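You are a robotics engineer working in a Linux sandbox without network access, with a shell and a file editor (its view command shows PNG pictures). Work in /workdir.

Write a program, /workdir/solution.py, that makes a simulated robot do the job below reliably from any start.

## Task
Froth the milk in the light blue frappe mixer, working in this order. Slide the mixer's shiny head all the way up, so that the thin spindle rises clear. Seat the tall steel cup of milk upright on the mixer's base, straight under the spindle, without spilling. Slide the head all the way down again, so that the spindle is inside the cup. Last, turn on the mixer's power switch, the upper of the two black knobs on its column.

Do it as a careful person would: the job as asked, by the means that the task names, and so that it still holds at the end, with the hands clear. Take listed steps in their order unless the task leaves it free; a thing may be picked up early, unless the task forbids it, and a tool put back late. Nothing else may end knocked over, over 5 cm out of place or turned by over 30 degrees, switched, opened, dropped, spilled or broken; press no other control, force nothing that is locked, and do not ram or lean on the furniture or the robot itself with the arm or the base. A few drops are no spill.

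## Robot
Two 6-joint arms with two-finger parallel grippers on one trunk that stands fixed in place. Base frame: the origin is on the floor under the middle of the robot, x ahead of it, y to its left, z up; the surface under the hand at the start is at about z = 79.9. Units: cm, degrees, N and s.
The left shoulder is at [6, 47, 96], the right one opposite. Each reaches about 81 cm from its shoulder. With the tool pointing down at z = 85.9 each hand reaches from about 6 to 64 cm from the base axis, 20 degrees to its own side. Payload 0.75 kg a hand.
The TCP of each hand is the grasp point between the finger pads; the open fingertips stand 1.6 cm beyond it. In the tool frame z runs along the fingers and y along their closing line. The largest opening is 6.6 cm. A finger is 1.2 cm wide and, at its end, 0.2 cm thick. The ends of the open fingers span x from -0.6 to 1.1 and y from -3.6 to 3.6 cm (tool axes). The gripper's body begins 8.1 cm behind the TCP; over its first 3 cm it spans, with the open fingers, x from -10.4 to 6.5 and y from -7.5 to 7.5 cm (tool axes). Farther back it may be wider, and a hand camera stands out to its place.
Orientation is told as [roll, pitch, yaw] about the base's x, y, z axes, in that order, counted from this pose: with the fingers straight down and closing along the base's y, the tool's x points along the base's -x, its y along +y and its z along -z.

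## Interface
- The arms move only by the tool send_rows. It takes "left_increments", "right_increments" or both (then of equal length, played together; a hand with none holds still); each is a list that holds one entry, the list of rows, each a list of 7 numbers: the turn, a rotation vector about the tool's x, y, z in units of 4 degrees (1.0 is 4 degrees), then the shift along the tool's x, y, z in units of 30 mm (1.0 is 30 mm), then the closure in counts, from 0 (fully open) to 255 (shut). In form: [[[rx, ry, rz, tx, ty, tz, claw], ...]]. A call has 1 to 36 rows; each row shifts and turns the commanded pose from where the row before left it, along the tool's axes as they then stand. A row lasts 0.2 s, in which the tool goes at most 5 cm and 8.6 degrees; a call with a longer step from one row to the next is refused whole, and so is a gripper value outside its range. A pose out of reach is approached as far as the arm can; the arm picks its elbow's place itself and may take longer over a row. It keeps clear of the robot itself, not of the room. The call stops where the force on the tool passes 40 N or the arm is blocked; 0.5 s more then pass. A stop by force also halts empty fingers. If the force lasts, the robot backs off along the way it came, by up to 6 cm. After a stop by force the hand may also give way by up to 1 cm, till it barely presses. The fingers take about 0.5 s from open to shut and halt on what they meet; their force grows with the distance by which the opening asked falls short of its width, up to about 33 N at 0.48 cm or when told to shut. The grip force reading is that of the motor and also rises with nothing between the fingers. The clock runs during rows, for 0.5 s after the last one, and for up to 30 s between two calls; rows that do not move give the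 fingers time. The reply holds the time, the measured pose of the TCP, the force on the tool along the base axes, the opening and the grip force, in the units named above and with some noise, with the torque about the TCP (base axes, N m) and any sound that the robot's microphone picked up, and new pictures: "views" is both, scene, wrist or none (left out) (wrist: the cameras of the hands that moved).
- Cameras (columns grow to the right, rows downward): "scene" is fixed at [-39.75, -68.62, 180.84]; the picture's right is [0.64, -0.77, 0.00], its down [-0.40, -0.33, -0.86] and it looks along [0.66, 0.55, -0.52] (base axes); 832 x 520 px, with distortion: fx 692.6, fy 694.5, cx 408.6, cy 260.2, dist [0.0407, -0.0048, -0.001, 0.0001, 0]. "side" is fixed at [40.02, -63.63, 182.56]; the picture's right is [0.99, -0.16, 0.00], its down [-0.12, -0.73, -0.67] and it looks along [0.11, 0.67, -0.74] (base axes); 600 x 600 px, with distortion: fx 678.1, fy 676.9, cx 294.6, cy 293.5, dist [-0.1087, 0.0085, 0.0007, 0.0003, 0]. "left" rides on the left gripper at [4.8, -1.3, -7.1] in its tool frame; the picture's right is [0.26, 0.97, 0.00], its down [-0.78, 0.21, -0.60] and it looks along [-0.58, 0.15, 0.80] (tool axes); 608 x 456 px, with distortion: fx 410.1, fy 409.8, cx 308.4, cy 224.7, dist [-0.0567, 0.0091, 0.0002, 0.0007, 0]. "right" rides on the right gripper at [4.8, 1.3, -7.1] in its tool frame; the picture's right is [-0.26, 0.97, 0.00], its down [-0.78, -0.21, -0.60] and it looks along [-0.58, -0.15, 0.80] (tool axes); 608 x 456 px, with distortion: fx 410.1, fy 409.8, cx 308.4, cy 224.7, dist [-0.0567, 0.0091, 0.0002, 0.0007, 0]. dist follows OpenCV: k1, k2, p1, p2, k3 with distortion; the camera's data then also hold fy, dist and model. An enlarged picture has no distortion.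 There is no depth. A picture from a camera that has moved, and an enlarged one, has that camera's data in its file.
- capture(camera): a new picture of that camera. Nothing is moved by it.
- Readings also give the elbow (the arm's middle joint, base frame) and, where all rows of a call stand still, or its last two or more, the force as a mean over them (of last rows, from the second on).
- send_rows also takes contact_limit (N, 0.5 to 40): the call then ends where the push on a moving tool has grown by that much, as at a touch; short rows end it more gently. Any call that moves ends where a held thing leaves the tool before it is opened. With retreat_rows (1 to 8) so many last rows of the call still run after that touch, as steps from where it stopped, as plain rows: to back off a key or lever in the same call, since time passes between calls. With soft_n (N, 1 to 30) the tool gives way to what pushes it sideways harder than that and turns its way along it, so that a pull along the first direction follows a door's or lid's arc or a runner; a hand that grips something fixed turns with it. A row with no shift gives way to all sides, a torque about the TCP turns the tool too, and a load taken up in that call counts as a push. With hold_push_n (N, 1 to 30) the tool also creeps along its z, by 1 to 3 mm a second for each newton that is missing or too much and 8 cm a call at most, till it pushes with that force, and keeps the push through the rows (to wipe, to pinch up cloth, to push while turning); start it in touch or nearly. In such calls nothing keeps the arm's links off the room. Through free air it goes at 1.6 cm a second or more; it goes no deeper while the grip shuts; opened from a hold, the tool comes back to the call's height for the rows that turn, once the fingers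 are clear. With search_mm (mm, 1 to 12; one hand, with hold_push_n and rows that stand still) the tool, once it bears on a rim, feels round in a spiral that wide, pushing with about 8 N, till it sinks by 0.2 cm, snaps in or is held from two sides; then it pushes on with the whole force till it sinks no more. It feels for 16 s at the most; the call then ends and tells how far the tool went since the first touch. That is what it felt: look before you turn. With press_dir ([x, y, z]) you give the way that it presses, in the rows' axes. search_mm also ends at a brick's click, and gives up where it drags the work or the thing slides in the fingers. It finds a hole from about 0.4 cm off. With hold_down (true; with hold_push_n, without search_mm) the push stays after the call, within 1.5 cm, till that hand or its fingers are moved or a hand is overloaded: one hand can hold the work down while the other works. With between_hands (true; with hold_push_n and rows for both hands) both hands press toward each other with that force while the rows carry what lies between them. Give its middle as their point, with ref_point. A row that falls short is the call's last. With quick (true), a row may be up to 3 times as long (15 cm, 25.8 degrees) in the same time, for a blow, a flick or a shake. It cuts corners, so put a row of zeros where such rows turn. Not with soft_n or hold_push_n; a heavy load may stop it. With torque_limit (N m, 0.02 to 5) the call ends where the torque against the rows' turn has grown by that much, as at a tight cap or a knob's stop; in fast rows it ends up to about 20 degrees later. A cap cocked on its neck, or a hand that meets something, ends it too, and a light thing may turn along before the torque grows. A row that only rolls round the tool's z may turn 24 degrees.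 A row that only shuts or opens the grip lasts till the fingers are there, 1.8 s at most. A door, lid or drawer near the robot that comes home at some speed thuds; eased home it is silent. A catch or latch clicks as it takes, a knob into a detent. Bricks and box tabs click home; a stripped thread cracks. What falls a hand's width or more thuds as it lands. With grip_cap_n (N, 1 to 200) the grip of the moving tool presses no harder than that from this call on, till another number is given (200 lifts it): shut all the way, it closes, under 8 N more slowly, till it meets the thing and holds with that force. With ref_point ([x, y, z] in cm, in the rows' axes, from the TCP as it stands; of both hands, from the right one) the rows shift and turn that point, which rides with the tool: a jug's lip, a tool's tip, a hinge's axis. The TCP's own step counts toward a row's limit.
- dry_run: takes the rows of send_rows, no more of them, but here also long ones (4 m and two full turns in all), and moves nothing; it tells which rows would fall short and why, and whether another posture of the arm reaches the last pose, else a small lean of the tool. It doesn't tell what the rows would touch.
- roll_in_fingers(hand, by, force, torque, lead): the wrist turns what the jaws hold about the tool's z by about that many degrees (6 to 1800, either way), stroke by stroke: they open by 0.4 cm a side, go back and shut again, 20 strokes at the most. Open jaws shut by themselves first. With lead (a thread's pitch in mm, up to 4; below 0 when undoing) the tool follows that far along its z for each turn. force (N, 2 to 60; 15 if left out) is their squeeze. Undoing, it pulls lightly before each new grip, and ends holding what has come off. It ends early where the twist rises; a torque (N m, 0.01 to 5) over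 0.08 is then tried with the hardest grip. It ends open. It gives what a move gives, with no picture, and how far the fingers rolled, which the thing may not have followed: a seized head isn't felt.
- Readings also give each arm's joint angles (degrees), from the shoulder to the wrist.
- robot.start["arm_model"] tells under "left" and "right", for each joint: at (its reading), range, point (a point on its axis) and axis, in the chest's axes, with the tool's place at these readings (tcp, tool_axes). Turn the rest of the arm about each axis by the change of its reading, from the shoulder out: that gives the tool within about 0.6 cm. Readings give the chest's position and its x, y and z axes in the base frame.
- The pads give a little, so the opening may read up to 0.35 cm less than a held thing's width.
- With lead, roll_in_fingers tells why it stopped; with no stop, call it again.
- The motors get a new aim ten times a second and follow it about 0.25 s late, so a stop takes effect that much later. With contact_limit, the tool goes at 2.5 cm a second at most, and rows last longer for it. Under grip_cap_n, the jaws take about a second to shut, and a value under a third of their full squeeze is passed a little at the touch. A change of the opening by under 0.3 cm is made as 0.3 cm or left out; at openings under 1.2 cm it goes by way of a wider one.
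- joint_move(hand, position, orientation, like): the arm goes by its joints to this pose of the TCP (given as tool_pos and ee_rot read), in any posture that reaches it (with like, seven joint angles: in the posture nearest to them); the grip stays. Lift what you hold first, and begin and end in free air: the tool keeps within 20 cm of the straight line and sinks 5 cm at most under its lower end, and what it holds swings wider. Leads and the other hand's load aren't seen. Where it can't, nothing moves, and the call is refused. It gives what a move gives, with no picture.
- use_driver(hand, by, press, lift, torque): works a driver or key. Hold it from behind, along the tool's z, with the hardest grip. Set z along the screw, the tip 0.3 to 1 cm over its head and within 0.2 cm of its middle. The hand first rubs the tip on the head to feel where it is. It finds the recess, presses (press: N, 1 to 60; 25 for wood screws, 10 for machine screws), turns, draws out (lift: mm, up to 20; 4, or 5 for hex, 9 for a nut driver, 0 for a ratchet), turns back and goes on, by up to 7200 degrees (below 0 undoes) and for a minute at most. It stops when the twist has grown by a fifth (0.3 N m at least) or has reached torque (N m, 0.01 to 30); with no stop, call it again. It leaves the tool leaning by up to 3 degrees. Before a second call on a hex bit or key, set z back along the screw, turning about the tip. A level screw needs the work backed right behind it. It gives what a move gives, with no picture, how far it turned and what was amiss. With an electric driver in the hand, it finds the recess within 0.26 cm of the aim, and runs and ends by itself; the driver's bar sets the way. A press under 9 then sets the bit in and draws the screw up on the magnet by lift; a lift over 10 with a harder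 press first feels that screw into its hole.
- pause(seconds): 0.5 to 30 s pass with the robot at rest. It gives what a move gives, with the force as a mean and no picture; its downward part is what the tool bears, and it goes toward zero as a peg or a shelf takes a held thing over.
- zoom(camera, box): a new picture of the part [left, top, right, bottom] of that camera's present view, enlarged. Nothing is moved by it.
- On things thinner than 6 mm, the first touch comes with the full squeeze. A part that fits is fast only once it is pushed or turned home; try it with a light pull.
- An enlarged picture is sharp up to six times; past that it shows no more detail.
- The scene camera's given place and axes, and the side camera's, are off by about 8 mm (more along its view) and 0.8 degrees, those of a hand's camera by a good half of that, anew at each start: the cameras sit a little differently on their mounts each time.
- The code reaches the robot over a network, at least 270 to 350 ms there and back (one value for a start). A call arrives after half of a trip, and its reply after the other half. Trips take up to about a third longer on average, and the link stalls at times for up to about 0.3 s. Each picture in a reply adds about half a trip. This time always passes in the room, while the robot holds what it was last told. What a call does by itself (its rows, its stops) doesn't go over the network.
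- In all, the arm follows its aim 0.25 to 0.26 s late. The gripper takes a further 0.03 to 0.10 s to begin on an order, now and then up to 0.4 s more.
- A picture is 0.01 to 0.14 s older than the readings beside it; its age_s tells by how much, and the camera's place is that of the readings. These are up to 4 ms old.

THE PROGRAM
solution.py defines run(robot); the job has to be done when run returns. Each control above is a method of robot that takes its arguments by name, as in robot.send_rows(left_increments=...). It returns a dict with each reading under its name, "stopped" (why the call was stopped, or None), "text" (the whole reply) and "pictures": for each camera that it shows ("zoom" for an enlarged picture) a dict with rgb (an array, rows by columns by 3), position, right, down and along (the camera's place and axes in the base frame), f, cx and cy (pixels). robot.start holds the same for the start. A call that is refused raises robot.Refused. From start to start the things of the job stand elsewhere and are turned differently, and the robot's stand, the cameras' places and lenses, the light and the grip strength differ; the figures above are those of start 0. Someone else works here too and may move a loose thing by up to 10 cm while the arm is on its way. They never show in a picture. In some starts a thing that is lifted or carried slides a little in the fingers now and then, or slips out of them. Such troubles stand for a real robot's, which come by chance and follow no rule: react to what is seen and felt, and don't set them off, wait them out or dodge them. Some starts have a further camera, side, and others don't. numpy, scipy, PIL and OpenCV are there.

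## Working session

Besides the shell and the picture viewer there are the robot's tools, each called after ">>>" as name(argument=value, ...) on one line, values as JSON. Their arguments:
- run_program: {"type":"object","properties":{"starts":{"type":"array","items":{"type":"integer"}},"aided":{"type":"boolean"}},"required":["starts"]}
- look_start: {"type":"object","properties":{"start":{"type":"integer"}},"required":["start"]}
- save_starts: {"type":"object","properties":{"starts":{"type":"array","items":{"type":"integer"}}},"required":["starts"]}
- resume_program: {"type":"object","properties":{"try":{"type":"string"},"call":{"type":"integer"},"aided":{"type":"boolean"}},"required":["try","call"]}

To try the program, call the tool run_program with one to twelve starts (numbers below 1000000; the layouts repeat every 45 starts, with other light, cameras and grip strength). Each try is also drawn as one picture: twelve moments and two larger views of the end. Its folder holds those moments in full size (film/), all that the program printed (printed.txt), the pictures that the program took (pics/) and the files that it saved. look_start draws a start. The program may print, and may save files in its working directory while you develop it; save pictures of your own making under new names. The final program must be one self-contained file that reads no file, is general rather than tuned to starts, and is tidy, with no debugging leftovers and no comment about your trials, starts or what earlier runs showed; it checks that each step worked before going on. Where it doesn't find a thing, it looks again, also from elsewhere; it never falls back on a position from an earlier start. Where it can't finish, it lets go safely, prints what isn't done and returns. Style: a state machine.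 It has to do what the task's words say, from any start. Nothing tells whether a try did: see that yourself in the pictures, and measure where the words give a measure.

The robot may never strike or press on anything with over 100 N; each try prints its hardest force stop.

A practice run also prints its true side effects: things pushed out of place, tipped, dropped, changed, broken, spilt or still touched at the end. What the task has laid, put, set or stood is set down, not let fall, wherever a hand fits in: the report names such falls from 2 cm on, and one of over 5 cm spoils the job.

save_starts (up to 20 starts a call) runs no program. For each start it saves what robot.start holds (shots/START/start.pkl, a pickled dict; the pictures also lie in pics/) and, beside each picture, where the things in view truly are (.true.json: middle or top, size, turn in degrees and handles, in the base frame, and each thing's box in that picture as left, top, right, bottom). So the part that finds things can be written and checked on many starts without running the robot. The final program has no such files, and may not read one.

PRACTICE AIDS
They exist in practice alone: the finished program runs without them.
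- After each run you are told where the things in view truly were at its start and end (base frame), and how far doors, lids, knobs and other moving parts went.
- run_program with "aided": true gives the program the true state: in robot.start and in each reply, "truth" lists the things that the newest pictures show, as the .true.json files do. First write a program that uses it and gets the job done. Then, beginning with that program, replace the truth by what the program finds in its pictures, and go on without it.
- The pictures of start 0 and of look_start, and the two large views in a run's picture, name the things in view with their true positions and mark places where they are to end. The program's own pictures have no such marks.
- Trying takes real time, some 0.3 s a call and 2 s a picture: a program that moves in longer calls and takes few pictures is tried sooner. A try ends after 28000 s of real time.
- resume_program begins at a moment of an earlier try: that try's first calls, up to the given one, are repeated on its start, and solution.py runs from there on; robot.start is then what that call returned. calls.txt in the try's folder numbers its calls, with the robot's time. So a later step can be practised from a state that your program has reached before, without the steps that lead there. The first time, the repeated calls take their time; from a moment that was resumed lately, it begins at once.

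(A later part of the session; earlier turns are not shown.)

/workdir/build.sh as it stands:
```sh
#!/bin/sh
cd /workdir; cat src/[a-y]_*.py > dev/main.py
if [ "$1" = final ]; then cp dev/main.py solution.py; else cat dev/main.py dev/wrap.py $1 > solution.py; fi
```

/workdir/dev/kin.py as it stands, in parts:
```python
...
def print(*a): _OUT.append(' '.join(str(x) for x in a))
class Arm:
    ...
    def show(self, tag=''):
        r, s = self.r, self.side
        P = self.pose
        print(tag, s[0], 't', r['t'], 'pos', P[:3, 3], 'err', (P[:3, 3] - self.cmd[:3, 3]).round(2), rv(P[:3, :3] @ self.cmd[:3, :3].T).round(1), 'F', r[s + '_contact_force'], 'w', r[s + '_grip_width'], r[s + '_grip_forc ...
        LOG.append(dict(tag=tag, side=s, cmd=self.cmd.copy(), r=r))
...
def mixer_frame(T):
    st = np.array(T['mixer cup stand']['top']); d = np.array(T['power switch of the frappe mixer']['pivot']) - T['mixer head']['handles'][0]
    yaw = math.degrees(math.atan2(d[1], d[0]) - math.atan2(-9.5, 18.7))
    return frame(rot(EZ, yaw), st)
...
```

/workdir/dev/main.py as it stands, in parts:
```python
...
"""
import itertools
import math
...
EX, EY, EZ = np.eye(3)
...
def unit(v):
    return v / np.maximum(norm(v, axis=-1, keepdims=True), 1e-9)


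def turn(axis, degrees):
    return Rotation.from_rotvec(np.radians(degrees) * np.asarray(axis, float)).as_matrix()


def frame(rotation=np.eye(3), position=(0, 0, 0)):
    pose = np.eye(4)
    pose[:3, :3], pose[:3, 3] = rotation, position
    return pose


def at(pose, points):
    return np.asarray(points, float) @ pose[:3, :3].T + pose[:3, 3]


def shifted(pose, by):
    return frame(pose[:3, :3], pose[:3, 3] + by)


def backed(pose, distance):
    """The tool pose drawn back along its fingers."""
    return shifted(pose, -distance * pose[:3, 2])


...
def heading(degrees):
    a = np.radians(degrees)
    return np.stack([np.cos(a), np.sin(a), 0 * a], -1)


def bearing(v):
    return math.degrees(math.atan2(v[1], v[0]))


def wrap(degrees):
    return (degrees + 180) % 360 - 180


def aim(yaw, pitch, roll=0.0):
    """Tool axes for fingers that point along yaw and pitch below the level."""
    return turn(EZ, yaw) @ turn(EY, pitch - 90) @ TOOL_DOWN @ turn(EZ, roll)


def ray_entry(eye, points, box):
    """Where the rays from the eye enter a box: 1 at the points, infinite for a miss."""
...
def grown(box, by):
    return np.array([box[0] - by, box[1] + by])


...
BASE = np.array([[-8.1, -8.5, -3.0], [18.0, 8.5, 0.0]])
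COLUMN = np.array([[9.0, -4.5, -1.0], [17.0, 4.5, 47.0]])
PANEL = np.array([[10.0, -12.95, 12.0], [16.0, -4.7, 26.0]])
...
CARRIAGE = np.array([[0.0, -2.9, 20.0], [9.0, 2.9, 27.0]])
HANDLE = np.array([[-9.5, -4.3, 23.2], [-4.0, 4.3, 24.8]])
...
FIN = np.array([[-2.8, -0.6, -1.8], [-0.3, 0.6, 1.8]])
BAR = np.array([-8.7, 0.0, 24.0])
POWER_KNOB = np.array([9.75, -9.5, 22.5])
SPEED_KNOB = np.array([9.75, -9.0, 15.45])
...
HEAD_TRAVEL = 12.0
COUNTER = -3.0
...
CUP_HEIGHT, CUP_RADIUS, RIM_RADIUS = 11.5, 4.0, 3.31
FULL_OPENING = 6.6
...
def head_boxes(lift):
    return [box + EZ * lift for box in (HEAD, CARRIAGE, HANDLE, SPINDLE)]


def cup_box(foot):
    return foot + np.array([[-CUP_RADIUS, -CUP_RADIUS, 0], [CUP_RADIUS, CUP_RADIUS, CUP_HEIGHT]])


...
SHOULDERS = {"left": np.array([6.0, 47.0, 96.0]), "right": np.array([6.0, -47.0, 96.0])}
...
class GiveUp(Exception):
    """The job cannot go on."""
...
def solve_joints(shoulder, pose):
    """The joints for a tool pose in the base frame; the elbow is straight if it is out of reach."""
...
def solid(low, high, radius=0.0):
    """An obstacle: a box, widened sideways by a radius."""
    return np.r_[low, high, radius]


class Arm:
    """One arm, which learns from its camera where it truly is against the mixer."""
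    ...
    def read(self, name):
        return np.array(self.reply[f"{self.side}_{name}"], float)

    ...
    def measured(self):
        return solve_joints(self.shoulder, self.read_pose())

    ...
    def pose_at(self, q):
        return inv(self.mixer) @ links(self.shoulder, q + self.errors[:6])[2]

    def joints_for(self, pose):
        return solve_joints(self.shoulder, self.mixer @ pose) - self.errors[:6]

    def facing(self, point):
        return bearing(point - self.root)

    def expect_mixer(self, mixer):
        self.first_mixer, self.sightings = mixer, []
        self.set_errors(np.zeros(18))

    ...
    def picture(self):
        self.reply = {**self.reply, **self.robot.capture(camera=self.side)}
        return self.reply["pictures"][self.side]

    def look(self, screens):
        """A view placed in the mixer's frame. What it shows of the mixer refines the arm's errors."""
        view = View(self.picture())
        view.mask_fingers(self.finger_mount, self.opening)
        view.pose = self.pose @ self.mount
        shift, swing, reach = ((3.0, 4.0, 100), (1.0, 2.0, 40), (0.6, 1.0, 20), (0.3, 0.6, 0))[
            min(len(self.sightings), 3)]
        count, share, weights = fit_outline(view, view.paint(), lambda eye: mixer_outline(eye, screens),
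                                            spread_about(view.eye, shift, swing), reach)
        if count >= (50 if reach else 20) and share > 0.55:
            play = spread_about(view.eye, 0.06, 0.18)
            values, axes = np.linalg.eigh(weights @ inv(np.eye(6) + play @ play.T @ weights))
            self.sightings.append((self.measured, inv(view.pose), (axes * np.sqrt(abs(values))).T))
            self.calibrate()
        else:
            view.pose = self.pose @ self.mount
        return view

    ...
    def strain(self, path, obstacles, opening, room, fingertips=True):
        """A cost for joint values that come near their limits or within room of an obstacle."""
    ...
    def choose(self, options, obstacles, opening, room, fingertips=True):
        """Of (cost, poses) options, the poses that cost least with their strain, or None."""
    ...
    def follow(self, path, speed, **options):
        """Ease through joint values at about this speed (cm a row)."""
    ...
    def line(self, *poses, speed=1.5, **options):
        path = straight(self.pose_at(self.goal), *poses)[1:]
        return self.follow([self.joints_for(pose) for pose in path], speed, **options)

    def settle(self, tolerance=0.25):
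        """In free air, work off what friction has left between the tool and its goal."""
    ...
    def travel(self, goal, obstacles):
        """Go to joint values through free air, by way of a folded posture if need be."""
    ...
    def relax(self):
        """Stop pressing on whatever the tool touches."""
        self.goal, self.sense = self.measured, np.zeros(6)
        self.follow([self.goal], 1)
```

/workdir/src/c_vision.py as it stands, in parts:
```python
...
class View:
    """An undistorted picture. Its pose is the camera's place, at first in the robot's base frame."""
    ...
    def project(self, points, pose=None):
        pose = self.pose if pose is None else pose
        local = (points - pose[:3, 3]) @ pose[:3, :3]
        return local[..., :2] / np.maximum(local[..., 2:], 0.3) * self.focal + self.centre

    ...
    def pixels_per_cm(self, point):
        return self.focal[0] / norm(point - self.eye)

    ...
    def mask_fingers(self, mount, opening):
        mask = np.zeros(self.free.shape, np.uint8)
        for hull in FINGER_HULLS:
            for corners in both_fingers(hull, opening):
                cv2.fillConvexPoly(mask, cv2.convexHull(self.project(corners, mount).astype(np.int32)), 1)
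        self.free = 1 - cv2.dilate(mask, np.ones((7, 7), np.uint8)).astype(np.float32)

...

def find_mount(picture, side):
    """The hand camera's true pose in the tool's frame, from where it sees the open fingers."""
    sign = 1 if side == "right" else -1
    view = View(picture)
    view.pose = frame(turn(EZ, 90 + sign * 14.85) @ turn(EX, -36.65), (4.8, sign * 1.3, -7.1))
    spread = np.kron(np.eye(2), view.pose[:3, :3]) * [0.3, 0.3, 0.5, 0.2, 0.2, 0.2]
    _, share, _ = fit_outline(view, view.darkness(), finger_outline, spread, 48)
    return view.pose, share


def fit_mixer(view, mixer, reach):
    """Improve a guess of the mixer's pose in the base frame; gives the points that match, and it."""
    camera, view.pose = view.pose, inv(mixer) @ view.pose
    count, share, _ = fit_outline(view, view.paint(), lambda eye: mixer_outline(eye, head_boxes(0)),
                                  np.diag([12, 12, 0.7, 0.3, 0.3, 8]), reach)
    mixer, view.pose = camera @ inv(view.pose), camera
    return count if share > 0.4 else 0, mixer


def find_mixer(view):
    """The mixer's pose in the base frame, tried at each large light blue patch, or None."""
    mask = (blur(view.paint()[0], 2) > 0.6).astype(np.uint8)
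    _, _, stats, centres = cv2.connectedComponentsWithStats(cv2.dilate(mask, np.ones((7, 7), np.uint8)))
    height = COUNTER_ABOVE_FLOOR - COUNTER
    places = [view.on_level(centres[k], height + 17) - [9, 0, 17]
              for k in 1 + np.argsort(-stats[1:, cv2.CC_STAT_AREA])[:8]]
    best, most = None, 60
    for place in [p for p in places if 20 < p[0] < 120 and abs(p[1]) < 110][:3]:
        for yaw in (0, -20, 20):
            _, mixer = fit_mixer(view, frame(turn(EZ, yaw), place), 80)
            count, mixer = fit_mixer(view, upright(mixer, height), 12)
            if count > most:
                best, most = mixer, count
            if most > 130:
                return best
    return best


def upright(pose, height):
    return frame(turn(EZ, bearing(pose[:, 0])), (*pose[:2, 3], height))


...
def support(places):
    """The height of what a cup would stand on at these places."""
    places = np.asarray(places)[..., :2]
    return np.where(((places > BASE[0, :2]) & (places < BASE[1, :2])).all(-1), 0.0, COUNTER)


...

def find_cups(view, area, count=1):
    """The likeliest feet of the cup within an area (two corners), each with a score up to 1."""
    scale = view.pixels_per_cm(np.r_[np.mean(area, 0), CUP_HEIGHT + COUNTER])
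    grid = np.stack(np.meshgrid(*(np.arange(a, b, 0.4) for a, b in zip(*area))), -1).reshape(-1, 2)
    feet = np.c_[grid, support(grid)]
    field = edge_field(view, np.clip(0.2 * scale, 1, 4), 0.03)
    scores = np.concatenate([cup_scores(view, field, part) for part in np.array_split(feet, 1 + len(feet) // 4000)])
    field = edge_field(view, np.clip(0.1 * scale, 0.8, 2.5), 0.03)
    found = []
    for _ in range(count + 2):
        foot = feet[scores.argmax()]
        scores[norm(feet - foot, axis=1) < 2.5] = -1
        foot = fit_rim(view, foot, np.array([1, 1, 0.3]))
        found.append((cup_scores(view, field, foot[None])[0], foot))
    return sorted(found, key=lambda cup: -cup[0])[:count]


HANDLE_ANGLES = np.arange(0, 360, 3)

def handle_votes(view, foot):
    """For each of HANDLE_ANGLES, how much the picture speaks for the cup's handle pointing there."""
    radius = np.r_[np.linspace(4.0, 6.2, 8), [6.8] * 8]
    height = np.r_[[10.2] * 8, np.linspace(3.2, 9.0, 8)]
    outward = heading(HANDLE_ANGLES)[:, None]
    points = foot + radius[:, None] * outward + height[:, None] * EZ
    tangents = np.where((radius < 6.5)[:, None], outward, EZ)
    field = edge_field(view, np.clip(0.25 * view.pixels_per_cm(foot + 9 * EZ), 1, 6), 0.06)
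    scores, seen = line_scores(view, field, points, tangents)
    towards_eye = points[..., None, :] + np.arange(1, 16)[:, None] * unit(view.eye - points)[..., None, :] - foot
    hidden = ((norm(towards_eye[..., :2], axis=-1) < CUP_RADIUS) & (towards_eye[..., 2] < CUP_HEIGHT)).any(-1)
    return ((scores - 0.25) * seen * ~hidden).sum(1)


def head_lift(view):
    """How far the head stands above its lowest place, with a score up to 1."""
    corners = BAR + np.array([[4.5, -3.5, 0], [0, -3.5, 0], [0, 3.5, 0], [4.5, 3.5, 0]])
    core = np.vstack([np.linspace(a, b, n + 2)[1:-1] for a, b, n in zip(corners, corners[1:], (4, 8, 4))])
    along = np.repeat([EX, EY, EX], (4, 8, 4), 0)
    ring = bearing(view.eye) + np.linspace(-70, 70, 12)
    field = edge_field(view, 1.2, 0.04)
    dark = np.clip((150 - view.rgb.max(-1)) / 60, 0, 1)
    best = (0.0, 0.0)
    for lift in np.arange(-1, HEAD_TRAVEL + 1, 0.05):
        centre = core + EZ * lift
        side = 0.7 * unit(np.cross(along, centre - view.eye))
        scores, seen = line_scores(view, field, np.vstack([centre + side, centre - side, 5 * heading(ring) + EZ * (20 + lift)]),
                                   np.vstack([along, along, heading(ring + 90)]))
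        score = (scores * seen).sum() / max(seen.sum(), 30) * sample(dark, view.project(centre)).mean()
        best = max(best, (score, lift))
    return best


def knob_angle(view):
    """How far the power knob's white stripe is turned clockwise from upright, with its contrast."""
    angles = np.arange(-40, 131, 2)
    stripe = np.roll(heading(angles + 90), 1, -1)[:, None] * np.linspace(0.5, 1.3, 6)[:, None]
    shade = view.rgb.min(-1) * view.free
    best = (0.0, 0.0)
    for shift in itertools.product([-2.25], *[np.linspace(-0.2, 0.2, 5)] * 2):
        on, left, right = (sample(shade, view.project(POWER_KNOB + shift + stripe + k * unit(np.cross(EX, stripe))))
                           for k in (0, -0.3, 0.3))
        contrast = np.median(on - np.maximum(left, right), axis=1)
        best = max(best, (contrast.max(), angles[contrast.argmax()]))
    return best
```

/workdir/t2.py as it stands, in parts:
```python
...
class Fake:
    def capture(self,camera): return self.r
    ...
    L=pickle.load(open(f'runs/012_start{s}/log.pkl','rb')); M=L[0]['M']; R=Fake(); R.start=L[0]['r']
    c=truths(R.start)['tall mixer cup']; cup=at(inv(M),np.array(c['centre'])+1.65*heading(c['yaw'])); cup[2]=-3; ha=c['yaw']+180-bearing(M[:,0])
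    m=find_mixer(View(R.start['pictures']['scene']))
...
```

View /workdir/v/a.jpg

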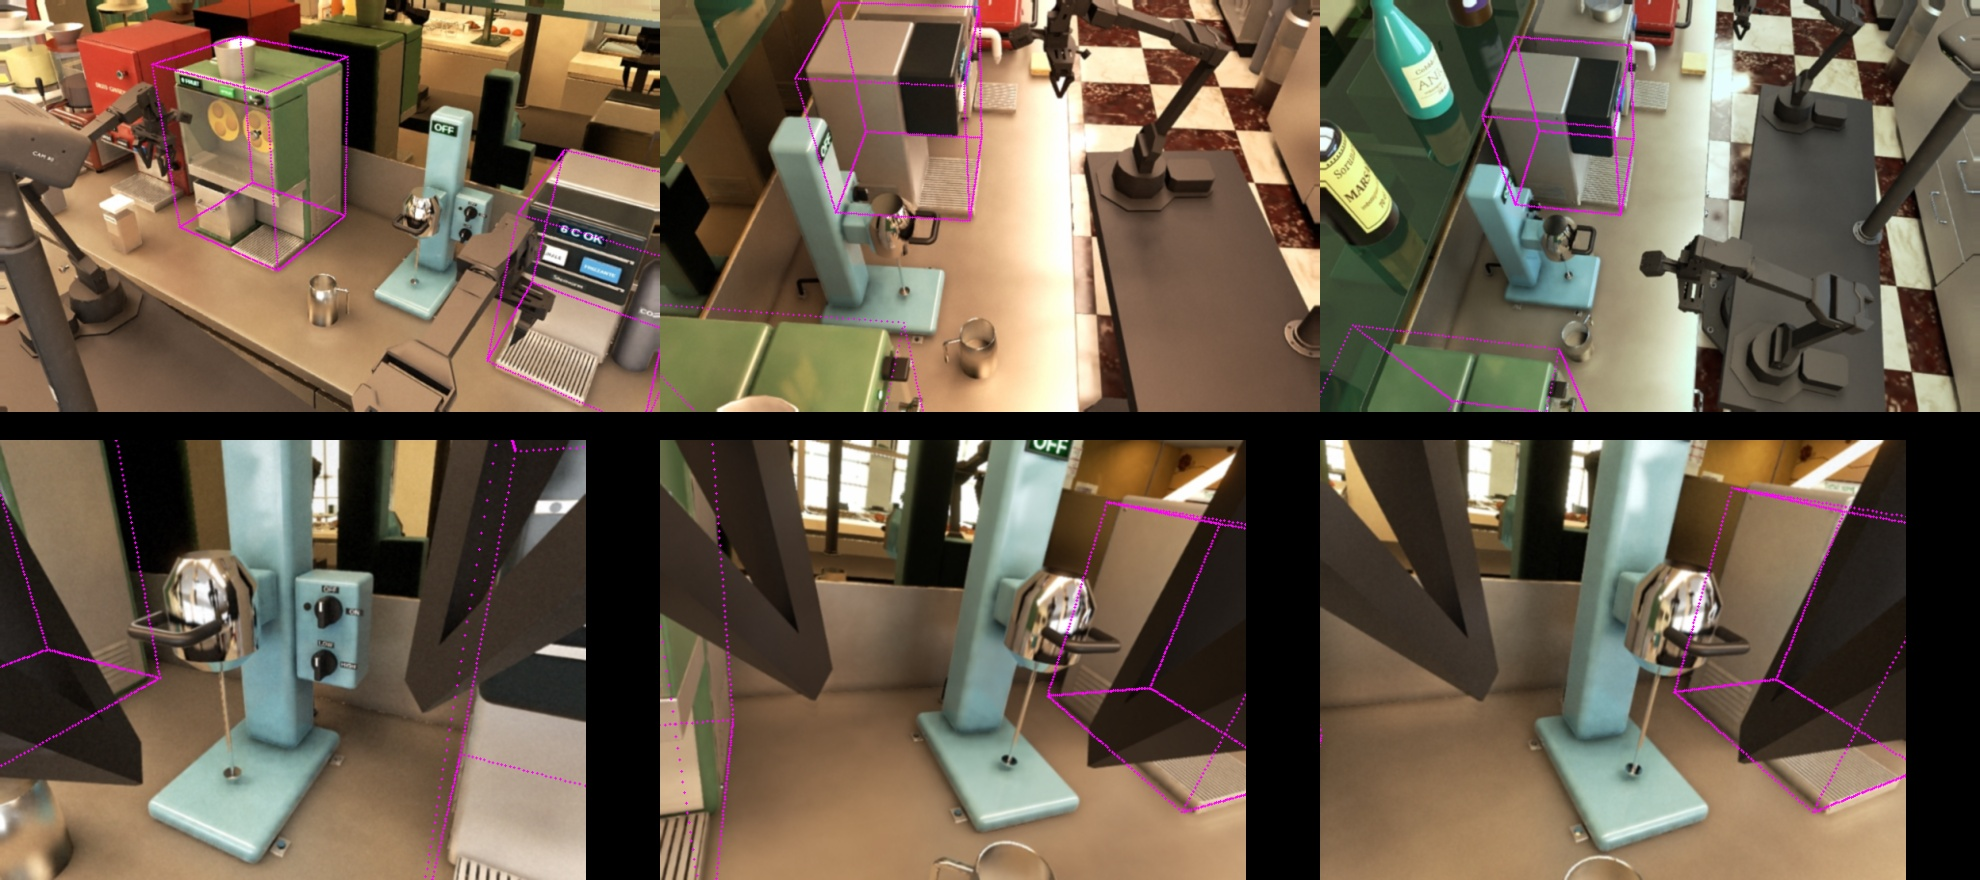

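```bash
cd /workdir; cat > src/e_plans.py <<'E'
# ---------------------------------------------------------------------------- plans

SEAT = np.zeros(3)
GATE = np.array([-14.5, 0.0, COUNTER])
WORKTOP = np.array([[-40.0, -30.0], [22.0, 56.0]])
BAR_OPENING, RIM_OPENING, FIN_OPENING = 4.4, 2.8, 3.0
PINCH_DEPTH, PINCH_AHEAD = 0.4, 0.6


def fixed_obstacles():
    """The counter, the wall, the rows of machines to either side and the mixer's body."""
    return [solid([-38, -300, -80], [30, 300, COUNTER]), solid([24, -300, -80], [99, 300, 99]),
            solid([-14.5, 38, -80], [99, 300, 65]), solid([-13, -300, -80], [99, -26.5, 42]),
            solid(*BASE), solid(*COLUMN), solid(*PANEL),
            solid(*(FIN + SPEED_KNOB)), solid(*(FIN + POWER_KNOB))]


def head_obstacles(lift):
    def round_part(low, high, radius):
        return solid(EZ * (low + lift), EZ * (high + lift), radius)

    return [round_part(19, 27, 5), round_part(27, 30, 4), round_part(1, 19, 0.3),
            solid(*(CARRIAGE + EZ * lift)), solid(*(HANDLE + EZ * lift))]


def cup_obstacle(foot, handle):
    reach = CUP_RADIUS if handle is not None else 7.2
    parts = [solid(foot, foot + EZ * CUP_HEIGHT, reach)]
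    if handle is not None:
        grip = foot + 6 * heading(handle)
        parts.append(solid(grip, grip + EZ * 10.6, 1.2))
    return parts


def viewpoints(arm, target, distance, pitch, swing, roll):
    """Options for the hand's pose that put the target in the middle of its camera's picture."""
    for nearer, steeper, aside in itertools.product((0, -0.15, 0.15, 0.3, -0.4, -0.8), (0, -10, 10, 20, -20),
                                                    (0, -12, 12, -25, 25)):
        axes = aim(arm.facing(target) + swing + aside, pitch - 36 + steeper, roll) @ turn(EY, 36)
        pose = frame(axes, target - axes @ at(arm.mount, EZ * distance * (1 - nearer)))
        yield 4 * abs(nearer) + abs(steeper) / 15 + abs(aside) / 20, [pose]


def bar_grasp(yaw, roll, pitch, lift):
    """The grasp on the head's bar. The hand tips up as it rises, which spares the shoulder."""
    axes = turn(EY, pitch - 2.7 * lift) @ aim(yaw, 0, roll)
    return frame(axes, BAR + EZ * lift - axes @ [0.4, 0, 0.2])


def bar_options(arm):
    for aside, roll, pitch in itertools.product((-30, -22, -15, 15, 22, 30), (-90, 90), (10, 16, 22)):
        yaw = arm.facing(BAR) + aside
        yield (yaw / 30) ** 2 + abs(pitch - 16) / 20, (yaw, roll, pitch)


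def rim_grasp(foot, yaw, pitch, side):
    """The pinch on the cup's rim, on its left (side 1) or right (side -1) as the hand sees it."""
    offset = PINCH_AHEAD * heading(yaw) + side * 3.35 * heading(yaw + 90) + EZ * (CUP_HEIGHT - PINCH_DEPTH)
    return frame(aim(yaw, pitch), foot + offset)


def carry_route(start, end):
    """Places for the cup's foot: low over the counter, round the base, and onto it from the front."""
    low = EZ * 1.3
    if start[2] > COUNTER / 2:
        return [start, start + EZ * 0.6, end + EZ * 0.6, end]
    onto_base = end[2] > COUNTER / 2
    last = GATE + EY * np.clip(start[1], -2, 2) if onto_base else end
    route = [start, start + low]
    if ray_entry(start, last[None], grown(BASE, CUP_RADIUS + 1.5))[0] < 1 and abs(start[1]) > BASE[1, 1]:
        route.append(GATE + low + EY * np.sign(start[1]) * 15)
    if not onto_base:
        return route + [end + low, end]
    over_edge = np.array([last[0], last[1], 1.6])
    return route + [last + low, over_edge, end + [-10, 0, 1.6], end + [-5.5, 0, 0.5], end + EZ * 0.5, end]


def carry_options(arm, start, end, handle):
    """Options for the hand's poses from above the cup to its set-down."""
    route = carry_route(start, end)
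    pitches = (34, 30, 38, 26) if end[2] > COUNTER / 2 else (48, 42, 56, 36, 64, 30)
    for (rank, pitch), side, first, last in itertools.product(
            enumerate(pitches), (-1, 1), (0, -18, 18, -28, 28, -42, 42), (0, -12, 12, -24, 24)):
        if first * last < 0:
            continue
        pinched = arm.facing(start) + first + 90 * side
        crowding = max(0, 1 - abs(wrap(handle - pinched - 15 * side)) / 80)
        left = np.array([norm((foot - end)[:2]) for foot in route])
        asides = last + (first - last) * np.minimum(left / np.clip(left[0], 0.01, 14), 1)
        poses = [rim_grasp(foot, arm.facing(foot) + aside, pitch, side) for foot, aside in zip(route, asides)]
        yield (0.5 * rank + (abs(first) + abs(last) + abs(first - last)) / 80 + 20 * crowding,
               [shifted(poses[0], EZ * 4.5), *poses])


def knob_grasp(yaw, pitch, flip, angle):
    """The grasp on the power knob's fin when that is turned by this angle."""
    along = aim(yaw, pitch)[:, 2]
    closing = flip * unit(np.cross(turn(EX, angle) @ EZ, along))
    axes = np.c_[np.cross(closing, along), closing, along]
    return frame(axes, POWER_KNOB - EX * 1.55 - axes @ [0.4, 0, 0.7])


E
cat > src/f_job.py <<'E'
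# ---------------------------------------------------------------------------- the job

class State(enum.Enum):
    FIND_MIXER = "find the mixer"
    RAISE_HEAD = "raise the head"
    FIND_CUP = "find the cup"
    MOVE_CUP = "seat the cup"
    LOWER_HEAD = "lower the head"
    SWITCH_ON = "turn on the power"
    DONE = "done"


ATTEMPTS = {State.FIND_MIXER: 2, State.RAISE_HEAD: 5, State.FIND_CUP: 12, State.MOVE_CUP: 12,
            State.LOWER_HEAD: 4, State.SWITCH_ON: 5}
SEAT_TOLERANCE, HEAD_TOLERANCE = 0.8, 0.4


class Job:
    """The state machine. Each state's method does its step, checks it and names the next state."""

    def __init__(self, robot):
        self.robot = robot
        self.arms = [Arm(robot, side) for side in SHOULDERS]
        self.arm = self.arms[0]
        self.cameras = [name for name in ("scene", "side") if name in robot.start["pictures"]]
        self.mixer_in = {}
        self.lift = 0.0
        self.cup = None
        self.votes = np.zeros(len(HANDLE_ANGLES))
        self.visits = dict.fromkeys(State, 0)

    def run(self):
        state = State.FIND_MIXER
        try:
            while state is not State.DONE:
                self.visits[state] += 1
                if self.visits[state] > ATTEMPTS[state]:
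                    raise GiveUp("it kept failing")
                state = getattr(self, state.name.lower())()
            print("Done: the cup is seated, the head is down and the power is on.")
        except (GiveUp, self.robot.Refused) as trouble:
            left = list(State)[list(State).index(state):-1]
            print(f"Could not {state.value}: {trouble}. Not done: {', '.join(s.value for s in left)}.")
        for arm in self.arms:
            self.withdraw(arm)

    # What is where

    @property
    def handle(self):
        return HANDLE_ANGLES[self.votes.argmax()]

    def obstacles(self, cup=True, head=True):
        parts = fixed_obstacles() + (head_obstacles(self.lift) if head else [])
        if cup and self.cup is not None:
            parts += cup_obstacle(self.cup, self.handle if self.votes.max() > 4 else None)
        elif cup:
            parts.append(solid([*WORKTOP[0], COUNTER], [*WORKTOP[1], COUNTER + CUP_HEIGHT]))
        return np.array(parts)

    def screens(self):
        return head_boxes(self.lift) + ([] if self.cup is None else [cup_box(self.cup)])

    def look_at(self, arm, target, distance, pitch, swing=0, roll=0):
        room = 5 if arm.sightings else 10
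        poses = arm.choose(viewpoints(arm, np.array(target), distance, pitch, swing, roll),
                           self.obstacles(), FULL_OPENING, room)
        if poses:
            arm.travel(arm.joints_for(poses[0]), self.obstacles())
        if arm.claw:
            arm.grip(FULL_OPENING)
        return arm.look(self.screens())

    def zoom(self, camera, centre, radius):
        """An enlarged view from a fixed camera, placed in the mixer's frame; None if out of sight."""
        whole = View(self.robot.start["pictures"][camera])
        whole.pose = inv(self.mixer_in[camera]) @ whole.pose
        half = radius * whole.pixels_per_cm(centre)
        box = np.clip(whole.project(centre) + [[-half], [half]], 0, whole.size).astype(int)
        if (box[1] - box[0]).min() < half:
            return None
        view = View(self.robot.zoom(camera=camera, box=box.ravel().tolist())["pictures"]["zoom"])
        view.pose = inv(self.mixer_in[camera]) @ view.pose
        return view

    def use(self, arm):
        """Hand the work to this arm: the other one makes room, and this one gets its bearings."""
        if arm is not self.arm:
            self.withdraw(self.arm)
        self.arm = arm
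        outward = 1 if arm.side == "left" else -1
        for distance, pitch, swing, roll in ((50, 55, 0, 0), (42, 50, 25 * outward, -30 * outward),
                                             (42, 55, -20 * outward, 30 * outward), (34, 45, 0, 0), (56, 62, 0, 0)):
            if len(arm.sightings) < 4:
                self.look_at(arm, (4, -2, 16), distance, pitch, swing, roll)
        return len(arm.sightings) >= 3

    def withdraw(self, arm):
        if arm.mixer is not None and abs(arm.goal - arm.home).max() > 3:
            arm.travel(arm.home, self.obstacles())

    def nearest_arm(self, point):
        return min(self.arms, key=lambda arm: norm(arm.root - point))

    # Finding the mixer

    def find_mixer(self):
        for arm in self.arms:
            arm.find_mount()
        for camera in self.cameras:
            mixer = locate_mixer(View(self.robot.capture(camera=camera)["pictures"][camera]))
            if mixer is not None:
                self.mixer_in[camera] = mixer
        mixer = next(iter(self.mixer_in.values())) if self.mixer_in else self.sweep_for_mixer()
        if mixer is None:
            return State.FIND_MIXER
        for arm in self.arms:
            arm.expect_mixer(upright(mixer, mixer[2, 3]))
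        if not self.use(self.nearest_arm(POWER_KNOB)):
            self.withdraw(self.arm)
            return State.FIND_MIXER
        for arm in self.arms:
            if arm is not self.arm:
                arm.expect_mixer(upright(self.arm.mixer, self.arm.mixer[2, 3]))
        return State.RAISE_HEAD

    def sweep_for_mixer(self):
        """Look round with the hands' cameras, close to the robot."""
        for arm in self.arms:
            mixer = None
            for swing in (35, 10, 60):
                inward = -np.sign(arm.shoulder[1]) * swing
                arm.follow([np.array([inward, -35, 110, 0, 70, 0])], 3)
                view = View(arm.picture())
                view.mask_fingers(arm.finger_mount, arm.opening)
                mixer = locate_mixer(view, tilt=3)
                if mixer is not None:
                    break
            arm.follow([arm.home], 3)
            if mixer is not None:
                return mixer
        return None

    # The head

    def raise_head(self):
        return State.FIND_CUP if self.slide_head(HEAD_TRAVEL) else State.RAISE_HEAD

    def lower_head(self):
        return State.SWITCH_ON if self.slide_head(0.0) else State.LOWER_HEAD

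    def measure_lift(self):
        for distance, swing in ((36, 0), (30, 15), (42, -15)):
            view = self.look_at(self.arm, (0, -2, 20 + self.lift / 2), distance, 46, swing)
            score, lift = head_lift(view)
            if score > 0.3:
                self.lift = float(np.clip(lift, 0, HEAD_TRAVEL))
                return
        raise GiveUp("the head is not to be seen")

    def slide_head(self, end):
        """Take the head by its bar and slide it against its stop; True if it is then seen there."""
        self.use(self.nearest_arm(POWER_KNOB))
        arm = self.arm
        grasp = self.plan_bar_grasp()
        arm.travel(arm.joints_for(backed(grasp(self.lift), 7)), self.obstacles())
        arm.grip(BAR_OPENING)
        arm.line(backed(grasp(self.lift), 3))
        arm.settle(0.4)
        if arm.line(grasp(self.lift), speed=1):
            arm.settle(0.4)
            if 0.6 < arm.grip(0) < 2.6:
                self.pull_bar(grasp, end)
                arm.relax()
        arm.grip(BAR_OPENING)
        arm.line(backed(arm.pose, 8))
        self.measure_lift()
        return abs(self.lift - end) < HEAD_TOLERANCE

    def plan_bar_grasp(self):
        arm, around = self.arm, self.obstacles(head=False)

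        def cost(option):
            poses = [backed(bar_grasp(*option[1], lift), back)
                     for lift, back in ((0, 7), (-2, 0), (5, 0), (11, 0), (17, 0), (12, 8))]
            return option[0] + arm.strain([arm.joints_for(pose) for pose in poses], around, BAR_OPENING, 4)

        best = min(bar_options(arm), key=cost)
        if math.isinf(cost(best)):
            raise GiveUp("the head's bar is out of reach")
        return functools.partial(bar_grasp, *best[1])

    def pull_bar(self, grasp, end):
        """Lead the held bar on in steps till it no longer follows, easing off sideways strain."""
        arm, sense = self.arm, 1 if end > HEAD_TRAVEL / 2 else -1
        zero = arm.pose[2, 3] - self.lift
        ahead, ease = self.lift, (arm.pose - grasp(self.lift))[:3, 3]
        for _ in range(14):
            before = self.lift
            ahead += sense * (3.0 if abs(end - self.lift) > 3 else 1.3)
            moving = arm.line(shifted(grasp(ahead), ease), speed=1)
            self.lift = arm.pose[2, 3] - zero
            stalled = not moving or abs(self.lift - before) < 0.3
            if stalled and (abs(end - self.lift) < 1 or abs(ahead - self.lift) > 9):
                break
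            if not moving:
                ahead = self.lift
            push = arm.read("contact_force") @ arm.mixer[:3, :3] * [1, 1, 0]
            ease += 0.025 * max(norm(push) - 10, 0) * unit(push)

    # The cup

    def find_cup(self):
        """Get a first idea of the cup's place, from the fixed cameras or else from the hands'."""
        last, self.cup = self.cup, None
        for view, area in self.cup_searches(last):
            score, foot = find_cups(view, area)[0]
            if score > 0.58:
                self.cup, self.votes = foot, handle_votes(view, foot)
                return State.MOVE_CUP
        raise GiveUp("the cup is not to be seen")

    def cup_searches(self, last):
        for camera in self.mixer_in:
            view = self.zoom(camera, np.r_[WORKTOP.mean(0), 0], 48)
            for _, foot in find_cups(view, WORKTOP, 3) if view else ():
                close = self.zoom(camera, foot + EZ * 6, 12)
                if close:
                    yield close, grown([foot[:2]] * 2, 3)
        spots = [(-18, 14, 4), (-4, 24, 4), (-24, 36, 4), (-28, 0, 4), (-6, -12, 4)]
        for spot in spots if last is None else [last + EZ * 7, *spots]:
            if self.use(self.nearest_arm(spot)):
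                yield self.look_at(self.arm, spot, 42, 85), np.clip(grown([np.array(spot[:2])] * 2, 28), *WORKTOP)

    def inspect_cup(self):
        """Measure the cup's place from close by; False if it is not there."""
        for distance, pitch, swing in ((24, 72, 0), (32, 80, 15), (24, 72, -15), (24, 72, 0)):
            view = self.look_at(self.arm, self.cup + EZ * 9, distance, pitch, swing)
            score, foot = find_cups(view, grown([self.cup[:2]] * 2, 13))[0]
            if score < 0.6:
                continue
            moved = norm((foot - self.cup)[:2])
            self.votes = self.votes * (0.7 if moved < 2 else 0) + handle_votes(view, foot)
            self.cup = np.r_[foot[:2], support(foot)]
            if moved < 4:
                return True
        return False

    def plan_carry(self):
        """The arm that moves the cup next, where to and how: onto the seat, or else within reach."""
        around = self.obstacles(cup=False, head=False)
        around = np.vstack([around, [part for part in head_obstacles(self.lift) if part[2] > self.lift + 10]])
        seater = self.nearest_arm(POWER_KNOB)
        helper = next(arm for arm in self.arms if arm is not seater)
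        spots = sorted((np.array([x, y, COUNTER]) for x in (-16, -20, -24, -28) for y in range(-10, 16, 4)),
                       key=lambda spot: max(norm(spot - seater.root) + 2, norm(spot - helper.root)))
        for arm, end in [(seater, SEAT)] + [(helper, spot) for spot in spots[:4]]:
            poses = arm.choose(carry_options(arm, self.cup, end, self.handle), around, RIM_OPENING, 2.5)
            if poses:
                return arm, end, poses
        raise GiveUp("the cup is out of reach")

    def move_cup(self):
        seated = norm(self.cup - SEAT) < 2
        if not self.use(self.arm if seated else self.plan_carry()[0]) or not self.inspect_cup():
            return State.FIND_CUP
        if norm(self.cup - SEAT) < SEAT_TOLERANCE:
            return State.LOWER_HEAD
        arm, end, poses = self.plan_carry()
        if arm is self.arm and self.pinch_cup(*poses[:2]):
            self.carry_cup(poses[1:], end)
        return State.MOVE_CUP

    def pinch_cup(self, above, grasp):
        arm = self.arm
        arm.travel(arm.joints_for(backed(above, 5)), self.obstacles())
        arm.grip(RIM_OPENING)
        arm.line(above, shifted(grasp, EZ * 2.8))
        arm.settle()
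        if arm.line(grasp, speed=0.7) and arm.settle() and 0.1 < arm.grip(0) < 1.8:
            return True
        self.release_cup()
        return False

    def carry_cup(self, poses, end):
        arm = self.arm
        held = at(inv(poses[0]), self.cup)
        for pose in poses[1:-1]:
            moving = arm.line(pose, speed=1.2)
            if not moving or arm.opening < 0.1:
                break
            arm.settle(0.3)
        for _ in range(3):
            foot = at(arm.pose, held)
            arm.line(shifted(arm.pose_at(arm.goal), EZ * (support(foot) - foot[2] - 0.3)), speed=0.5)
            if at(arm.pose, held)[2] < support(foot) + 0.1:
                break
        foot = at(arm.pose, held)
        turned = wrap(bearing(arm.pose[:, 2]) - bearing(poses[0][:, 2]))
        self.cup, self.votes = np.r_[foot[:2], support(foot)], np.roll(self.votes, round(turned / 3))
        self.release_cup()

    def release_cup(self):
        arm = self.arm
        arm.grip(2.0)
        pose = arm.pose_at(arm.goal)
        back = -heading(bearing(pose[:, 2]))
        arm.line(shifted(pose, 1.5 * back + 1.5 * EZ), shifted(pose, 3 * back + 3.5 * EZ), speed=0.7)
        arm.line(shifted(pose, 10 * back + 6 * EZ), speed=2)

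    # The power switch

    def measure_knob(self):
        for distance, pitch, swing in ((26, 50, 0), (22, 55, 15), (30, 60, 25)):
            aside = max(18 - self.arm.facing(POWER_KNOB), 0)
            contrast, angle = knob_angle(self.look_at(self.arm, POWER_KNOB - 3 * EZ, distance, pitch, swing + aside))
            if contrast > 60:
                return angle
        raise GiveUp("the power knob is not to be seen")

    def switch_on(self):
        arm = self.arm
        angle = self.measure_knob()
        if angle > 78:
            return State.DONE
        options = []
        for yaw, pitch, flip in itertools.product(range(8, 45, 4), range(-10, 41, 5), (1, -1)):
            poses = [knob_grasp(yaw, pitch, flip, a) for a in np.linspace(angle, 105, 7)]
            options.append(((yaw ** 2 + 0.6 * pitch ** 2) / 400, [backed(poses[0], 6), *poses, backed(poses[-1], 6)]))
        poses = arm.choose(options, self.obstacles(), FIN_OPENING, 1.5, fingertips=False)
        if not poses:
            raise GiveUp("the power knob is out of reach")
        arm.grip(FIN_OPENING)
        arm.travel(arm.joints_for(backed(poses[1], 9)), self.obstacles())
        arm.line(backed(poses[1], 2.5))
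        arm.settle()
        if arm.line(poses[1], speed=0.7):
            arm.settle()
            if 0.4 < arm.grip(0) < 2.4:
                arm.line(*poses[2:-1], speed=2.5)
                arm.relax()
        arm.grip(FIN_OPENING)
        arm.line(backed(arm.pose, 9))
        return State.SWITCH_ON


def run(robot):
    Job(robot).run()
E
python3 - <<'E'
import re
def sub(f,a,b):
    s=open(f).read(); assert a in s,a; open(f,'w').write(s.replace(a,b))
sub('src/a_geometry.py','import itertools','import enum\nimport functools\nimport itertools')
sub('src/c_vision.py','def find_mixer(view):','def locate_mixer(view, tilt=0.3):')
sub('src/c_vision.py','def fit_mixer(view, mixer, reach):','def fit_mixer(view, mixer, reach, tilt):')
sub('src/c_vision.py','np.diag([12, 12, 0.7, 0.3, 0.3, 8])','np.diag([12, 12, 0.4 + tilt, tilt, tilt, 8])')
sub('src/c_vision.py','place), 80)','place), 80, tilt)')
sub('src/c_vision.py','fit_mixer(view, upright(mixer, height), 12)','fit_mixer(view, mixer, 12, tilt)')
sub('src/c_vision.py','def find_mount(','def fit_mount(')
sub('src/d_arm.py','''    def look(self, screens):''','''    def find_mount(self):
        """Learn how the camera sits, turning the hand for another background if need be."""
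        for roll in (0, 40, -40):
            if roll:
                self.follow([self.home + [0, 0, 0, 0, 0, roll]], 3)
            self.finger_mount, share = fit_mount(self.picture(), self.side)
            if share > 0.7:
                return
        raise GiveUp(f"the {self.side} camera does not show its fingers")

    def look(self, screens):''')
E
cat > ed.py <<'E'
import glob
def sub(a,b,f=None):
    fs=[f] if f else [x for x in sorted(glob.glob('/workdir/src/*.py')) if a in open(x).read()]
    assert len(fs)==1,(len(fs),a)
    s=open(fs[0]).read(); assert s.count(a)==1,(s.count(a),a); open(fs[0],'w').write(s.replace(a,b))
def between(start,end,new):
    fs=[x for x in sorted(glob.glob('/workdir/src/*.py')) if start in open(x).read()]
    assert len(fs)==1,(len(fs),start)
    s=open(fs[0]).read(); i=s.index(start); j=s.index(end,i+1) if end else len(s); open(fs[0],'w').write(s[:i]+new+s[j:])
E
cat > dev/wrap.py <<'E'

# ---- development wrapper
import pickle, sys, traceback
np.set_printoptions(suppress=True, linewidth=250, precision=2)
_OUT, _LOG, _S = [], [], {}
def note(*a): _OUT.append(' '.join(str(x) for x in a))
def _chain():
    f, out = sys._getframe(2), []
    while f:
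        if f.f_code.co_name not in ('run', 'inner', 'send', 'follow', '<module>') and isinstance(f.f_locals.get('self'), (Job, Arm)): out.append(f.f_code.co_name)
        f = f.f_back
    return '<'.join(out[:2])
def _truth(r):
    T = {t['name']: t for t in r.get('truth') or []}; out = ''
    if 'M' not in _S and 'mixer cup stand' in T:
        d = np.array(T['power switch of the frappe mixer']['pivot']) - T['mixer head']['handles'][0]
        _S['M'] = frame(turn(EZ, bearing(d) - bearing([18.7, -9.5])), T['mixer cup stand']['top'])
    if 'tall mixer cup' in T:
        c = T['tall mixer cup']; out += ' C%s t%s h%d' % (at(inv(_S['M']), np.array(c['centre']) + 1.65 * heading(c.get('yaw', 0)) - 5.75 * EZ).round(1), c.get('tilt'), wrap(c.get('yaw', 0) + 180 - bearing(_S['M'][:, 0])))
    if 'mixer head' in T: out += ' H%.1f' % (12 - T['mixer head']['now'])
    if 'power switch of the frappe mixer' in T: out += ' K%s' % T['power switch of the frappe mixer']['now']
    return out
def _wrap(owner, name, after):
    old = getattr(owner, name) if owner else globals()[name]
    def inner(*a, **k):
        r = old(*a, **k); after(r, *a); return r
    setattr(owner, name, inner) if owner else globals().__setitem__(name, inner)
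def _sent(ok, a, cmds):
    r = a.reply; tag = _chain()
    _LOG.append(dict(tag=tag, side=a.side, q=a.measured, goal=a.goal, cmd=solve_joints(a.shoulder, a.command), sense=a.sense, r={k: v for k, v in r.items() if k != 'pictures'}))
    if a.mixer is None: return
    note('%5.1f' % r['t'], a.side[0], tag, a.pose[:3, 3].round(1), 'e', (a.pose - a.pose_at(a.goal))[:3, 3].round(1), 'F', a.read('contact_force').round().astype(int), 'w', a.opening, 'q', a.measured.round().astype(int), _truth(r), (r['stopped'] or '')[:150])
_wrap(Arm, 'send', _sent)
def _looked(v, a, s):
    _S['n'] = _S.get('n', 0) + 1
    note('  look', _S['n'], a.side[0], len(a.sightings), 'dq', a.errors[:6].round(1), 'off', (v.pose @ inv(a.mount) - a.pose)[:3, 3].round(2))
    _LOG.append(dict(tag='view', n=_S['n'], side=a.side, pose=v.pose, pic=a.reply['pictures'][a.side], mount=a.finger_mount, w=a.opening, q=a.measured, screens=s))
_wrap(Arm, 'look', _looked)
_wrap(None, 'find_cups', lambda r, *a: note('  cups', *['%.2f %s' % x for x in r]))
_wrap(None, 'handle_votes', lambda r, *a: note('  handle', HANDLE_ANGLES[r.argmax()], '%.1f' % r.max()))
_wrap(None, 'head_lift', lambda r, *a: note('  lift %.2f %.2f' % r))
_wrap(None, 'knob_angle', lambda r, *a: note('  knob %d %d' % r))
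for _s in list(State)[:-1]: _wrap(Job, _s.name.lower(), lambda r, j, _s=_s: note('==', _s.name, '->', r.name))
def body(job): job.run()
def run(robot):
    note(_truth(robot.start)); job = Job(robot)
    try: body(job)
    except Exception: print(traceback.format_exc()[-700:])
    finally:
        print([v for v in job.visits.values()], 'stops', sum(1 for e in _LOG if e.get('r', {}).get('stopped')))
        open('out.txt', 'w').write('\n'.join(' '.join(l.split()).replace('[ ', '[') for l in _OUT) + '\n'); pickle.dump(_LOG, open('log.pkl', 'wb'))
E
./build.sh; python3 -c "import solution"; wc -l dev/main.py
```

```text
1259 dev/main.py
```

>>> run_program(starts=[6], aided=true)

```text
start 6: the program ran to its end; ended at 276 s after 139 calls; force stops 38, the hardest at 40 N; side effects: none; picture: runs/013_start6/film.png
truly, at the start (base frame, cm): mixer head middle [62.2, 0.1, 106.5], slid to 12.0 (shut 0.0, open 12.0); tall mixer cup middle [48.0, 18.0, 85.4], turned -95.0 degrees; mixer cup stand top [61.2, 0.1, 82.6], turned -87.0 degrees; power switch of the frappe mixer middle [70.5, -9.0, 105.1], turned to 0.0 degrees (shut 0.0, open 90.0); juicer cover middle [47.3, 55.2, 117.1], turned to 0.0 degrees (shut 0.0, open 95.0); sparkling water key middle [52.6, -43.4, 114.1], slid to -0.0 (shut 0.0, open 0.4); power switch of the orange juicer middle [47.2, 41.5, 131.6], turned to 90.0 degrees (shut 0.0, open 90.0); juicer start key middle [47.4, 52.5, 131.6], slid to -0.0 (shut 0.0, open 0.4); still water key middle [52.2, -33.4, 114.1], slid to -0.0 (shut 0.0, open 0.4); right squeezing drum middle [57.6, 48.9, 118.6], turned to -0.0 degrees (shut 0.0, open 360.0); left squeezing drum middle [57.0, 62.9, 118.6], turned to -0.0 degrees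 (shut 0.0, open 360.0); power switch of the cream whipper middle [55.3, -73.8, 99.6], turned to 90.0 degrees (shut 0.0, open 90.0); peel drawer middle [53.2, 65.8, 88.1], slid to 0.0 (shut 0.0, open 11.0)
truly, at the end (base frame, cm): mixer head middle [62.2, 0.1, 116.0], slid to 2.48 (shut 0.0, open 12.0); tall mixer cup middle [48.0, 18.0, 85.4], turned -95.0 degrees; mixer cup stand top [61.2, 0.1, 82.6], turned -87.0 degrees; power switch of the frappe mixer middle [70.5, -9.0, 105.1], turned to 0.0 degrees (shut 0.0, open 90.0); juicer cover middle [47.3, 55.2, 117.1], turned to 0.0 degrees (shut 0.0, open 95.0); sparkling water key middle [52.6, -43.4, 114.1], slid to -0.0 (shut 0.0, open 0.4); power switch of the orange juicer middle [47.2, 41.5, 131.6], turned to 90.0 degrees (shut 0.0, open 90.0); juicer start key middle [47.4, 52.5, 131.6], slid to -0.0 (shut 0.0, open 0.4); still water key middle [52.2, -33.4, 114.1], slid to -0.0 (shut 0.0, open 0.4); right squeezing drum middle [57.6, 48.9, 118.6], turned to -0.0 degrees (shut 0.0, open 360.0); left squeezing drum middle [57.0, 62.9, 118.6], turned to -0.0 degrees (shut 0.0, open 360.0); power switch of the cream whipper middle [55.3, -73.8, 99.6], turned to 90.0 degrees (shut 0.0, open 90.0); peel drawer middle [53.2, 65.8, 88.1], slid to 0.0 (shut 0.0, open 11.0)
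truly, parts that move: mixer head slides from 0 (shut) to 120 (open) mm: 120 at the start, 24.5 to 120 on the way, 24.8 at the end; power switch of the frappe mixer turns from 0 (shut) to 90 (open) degrees: 0 at the start, 0 to 0 on the way, 0 at the end; juicer cover turns from 0 (shut) to 95 (open) degrees: 0 at the start, 0 to 0 on the way, 0 at the end; sparkling water key slides from 0 (shut) to 4 (open) mm: -0 at the start, -0 to -0 on the way, -0 at the end; power switch of the orange juicer turns from 0 (shut) to 90 (open) degrees: 90 at the start, 90 to 90 on the way, 90 at the end; juicer start key slides from 0 (shut) to 4 (open) mm: -0 at the start, -0 to -0 on the way, -0 at the end; still water key slides from 0 (shut) to 4 (open) mm: -0 at the start, -0 to -0 on the way, -0 at the end; right squeezing drum turns from 0 (shut) to 360 (open) degrees: -0 at the start, -0 to -0 on the way, -0 at the end
Could not raise the head: it kept failing. Not done: raise the head, find the cup, seat the cup, lower the head, turn on the power.
[1, 6, 0, 0, 0, 0, 0] stops 38
```

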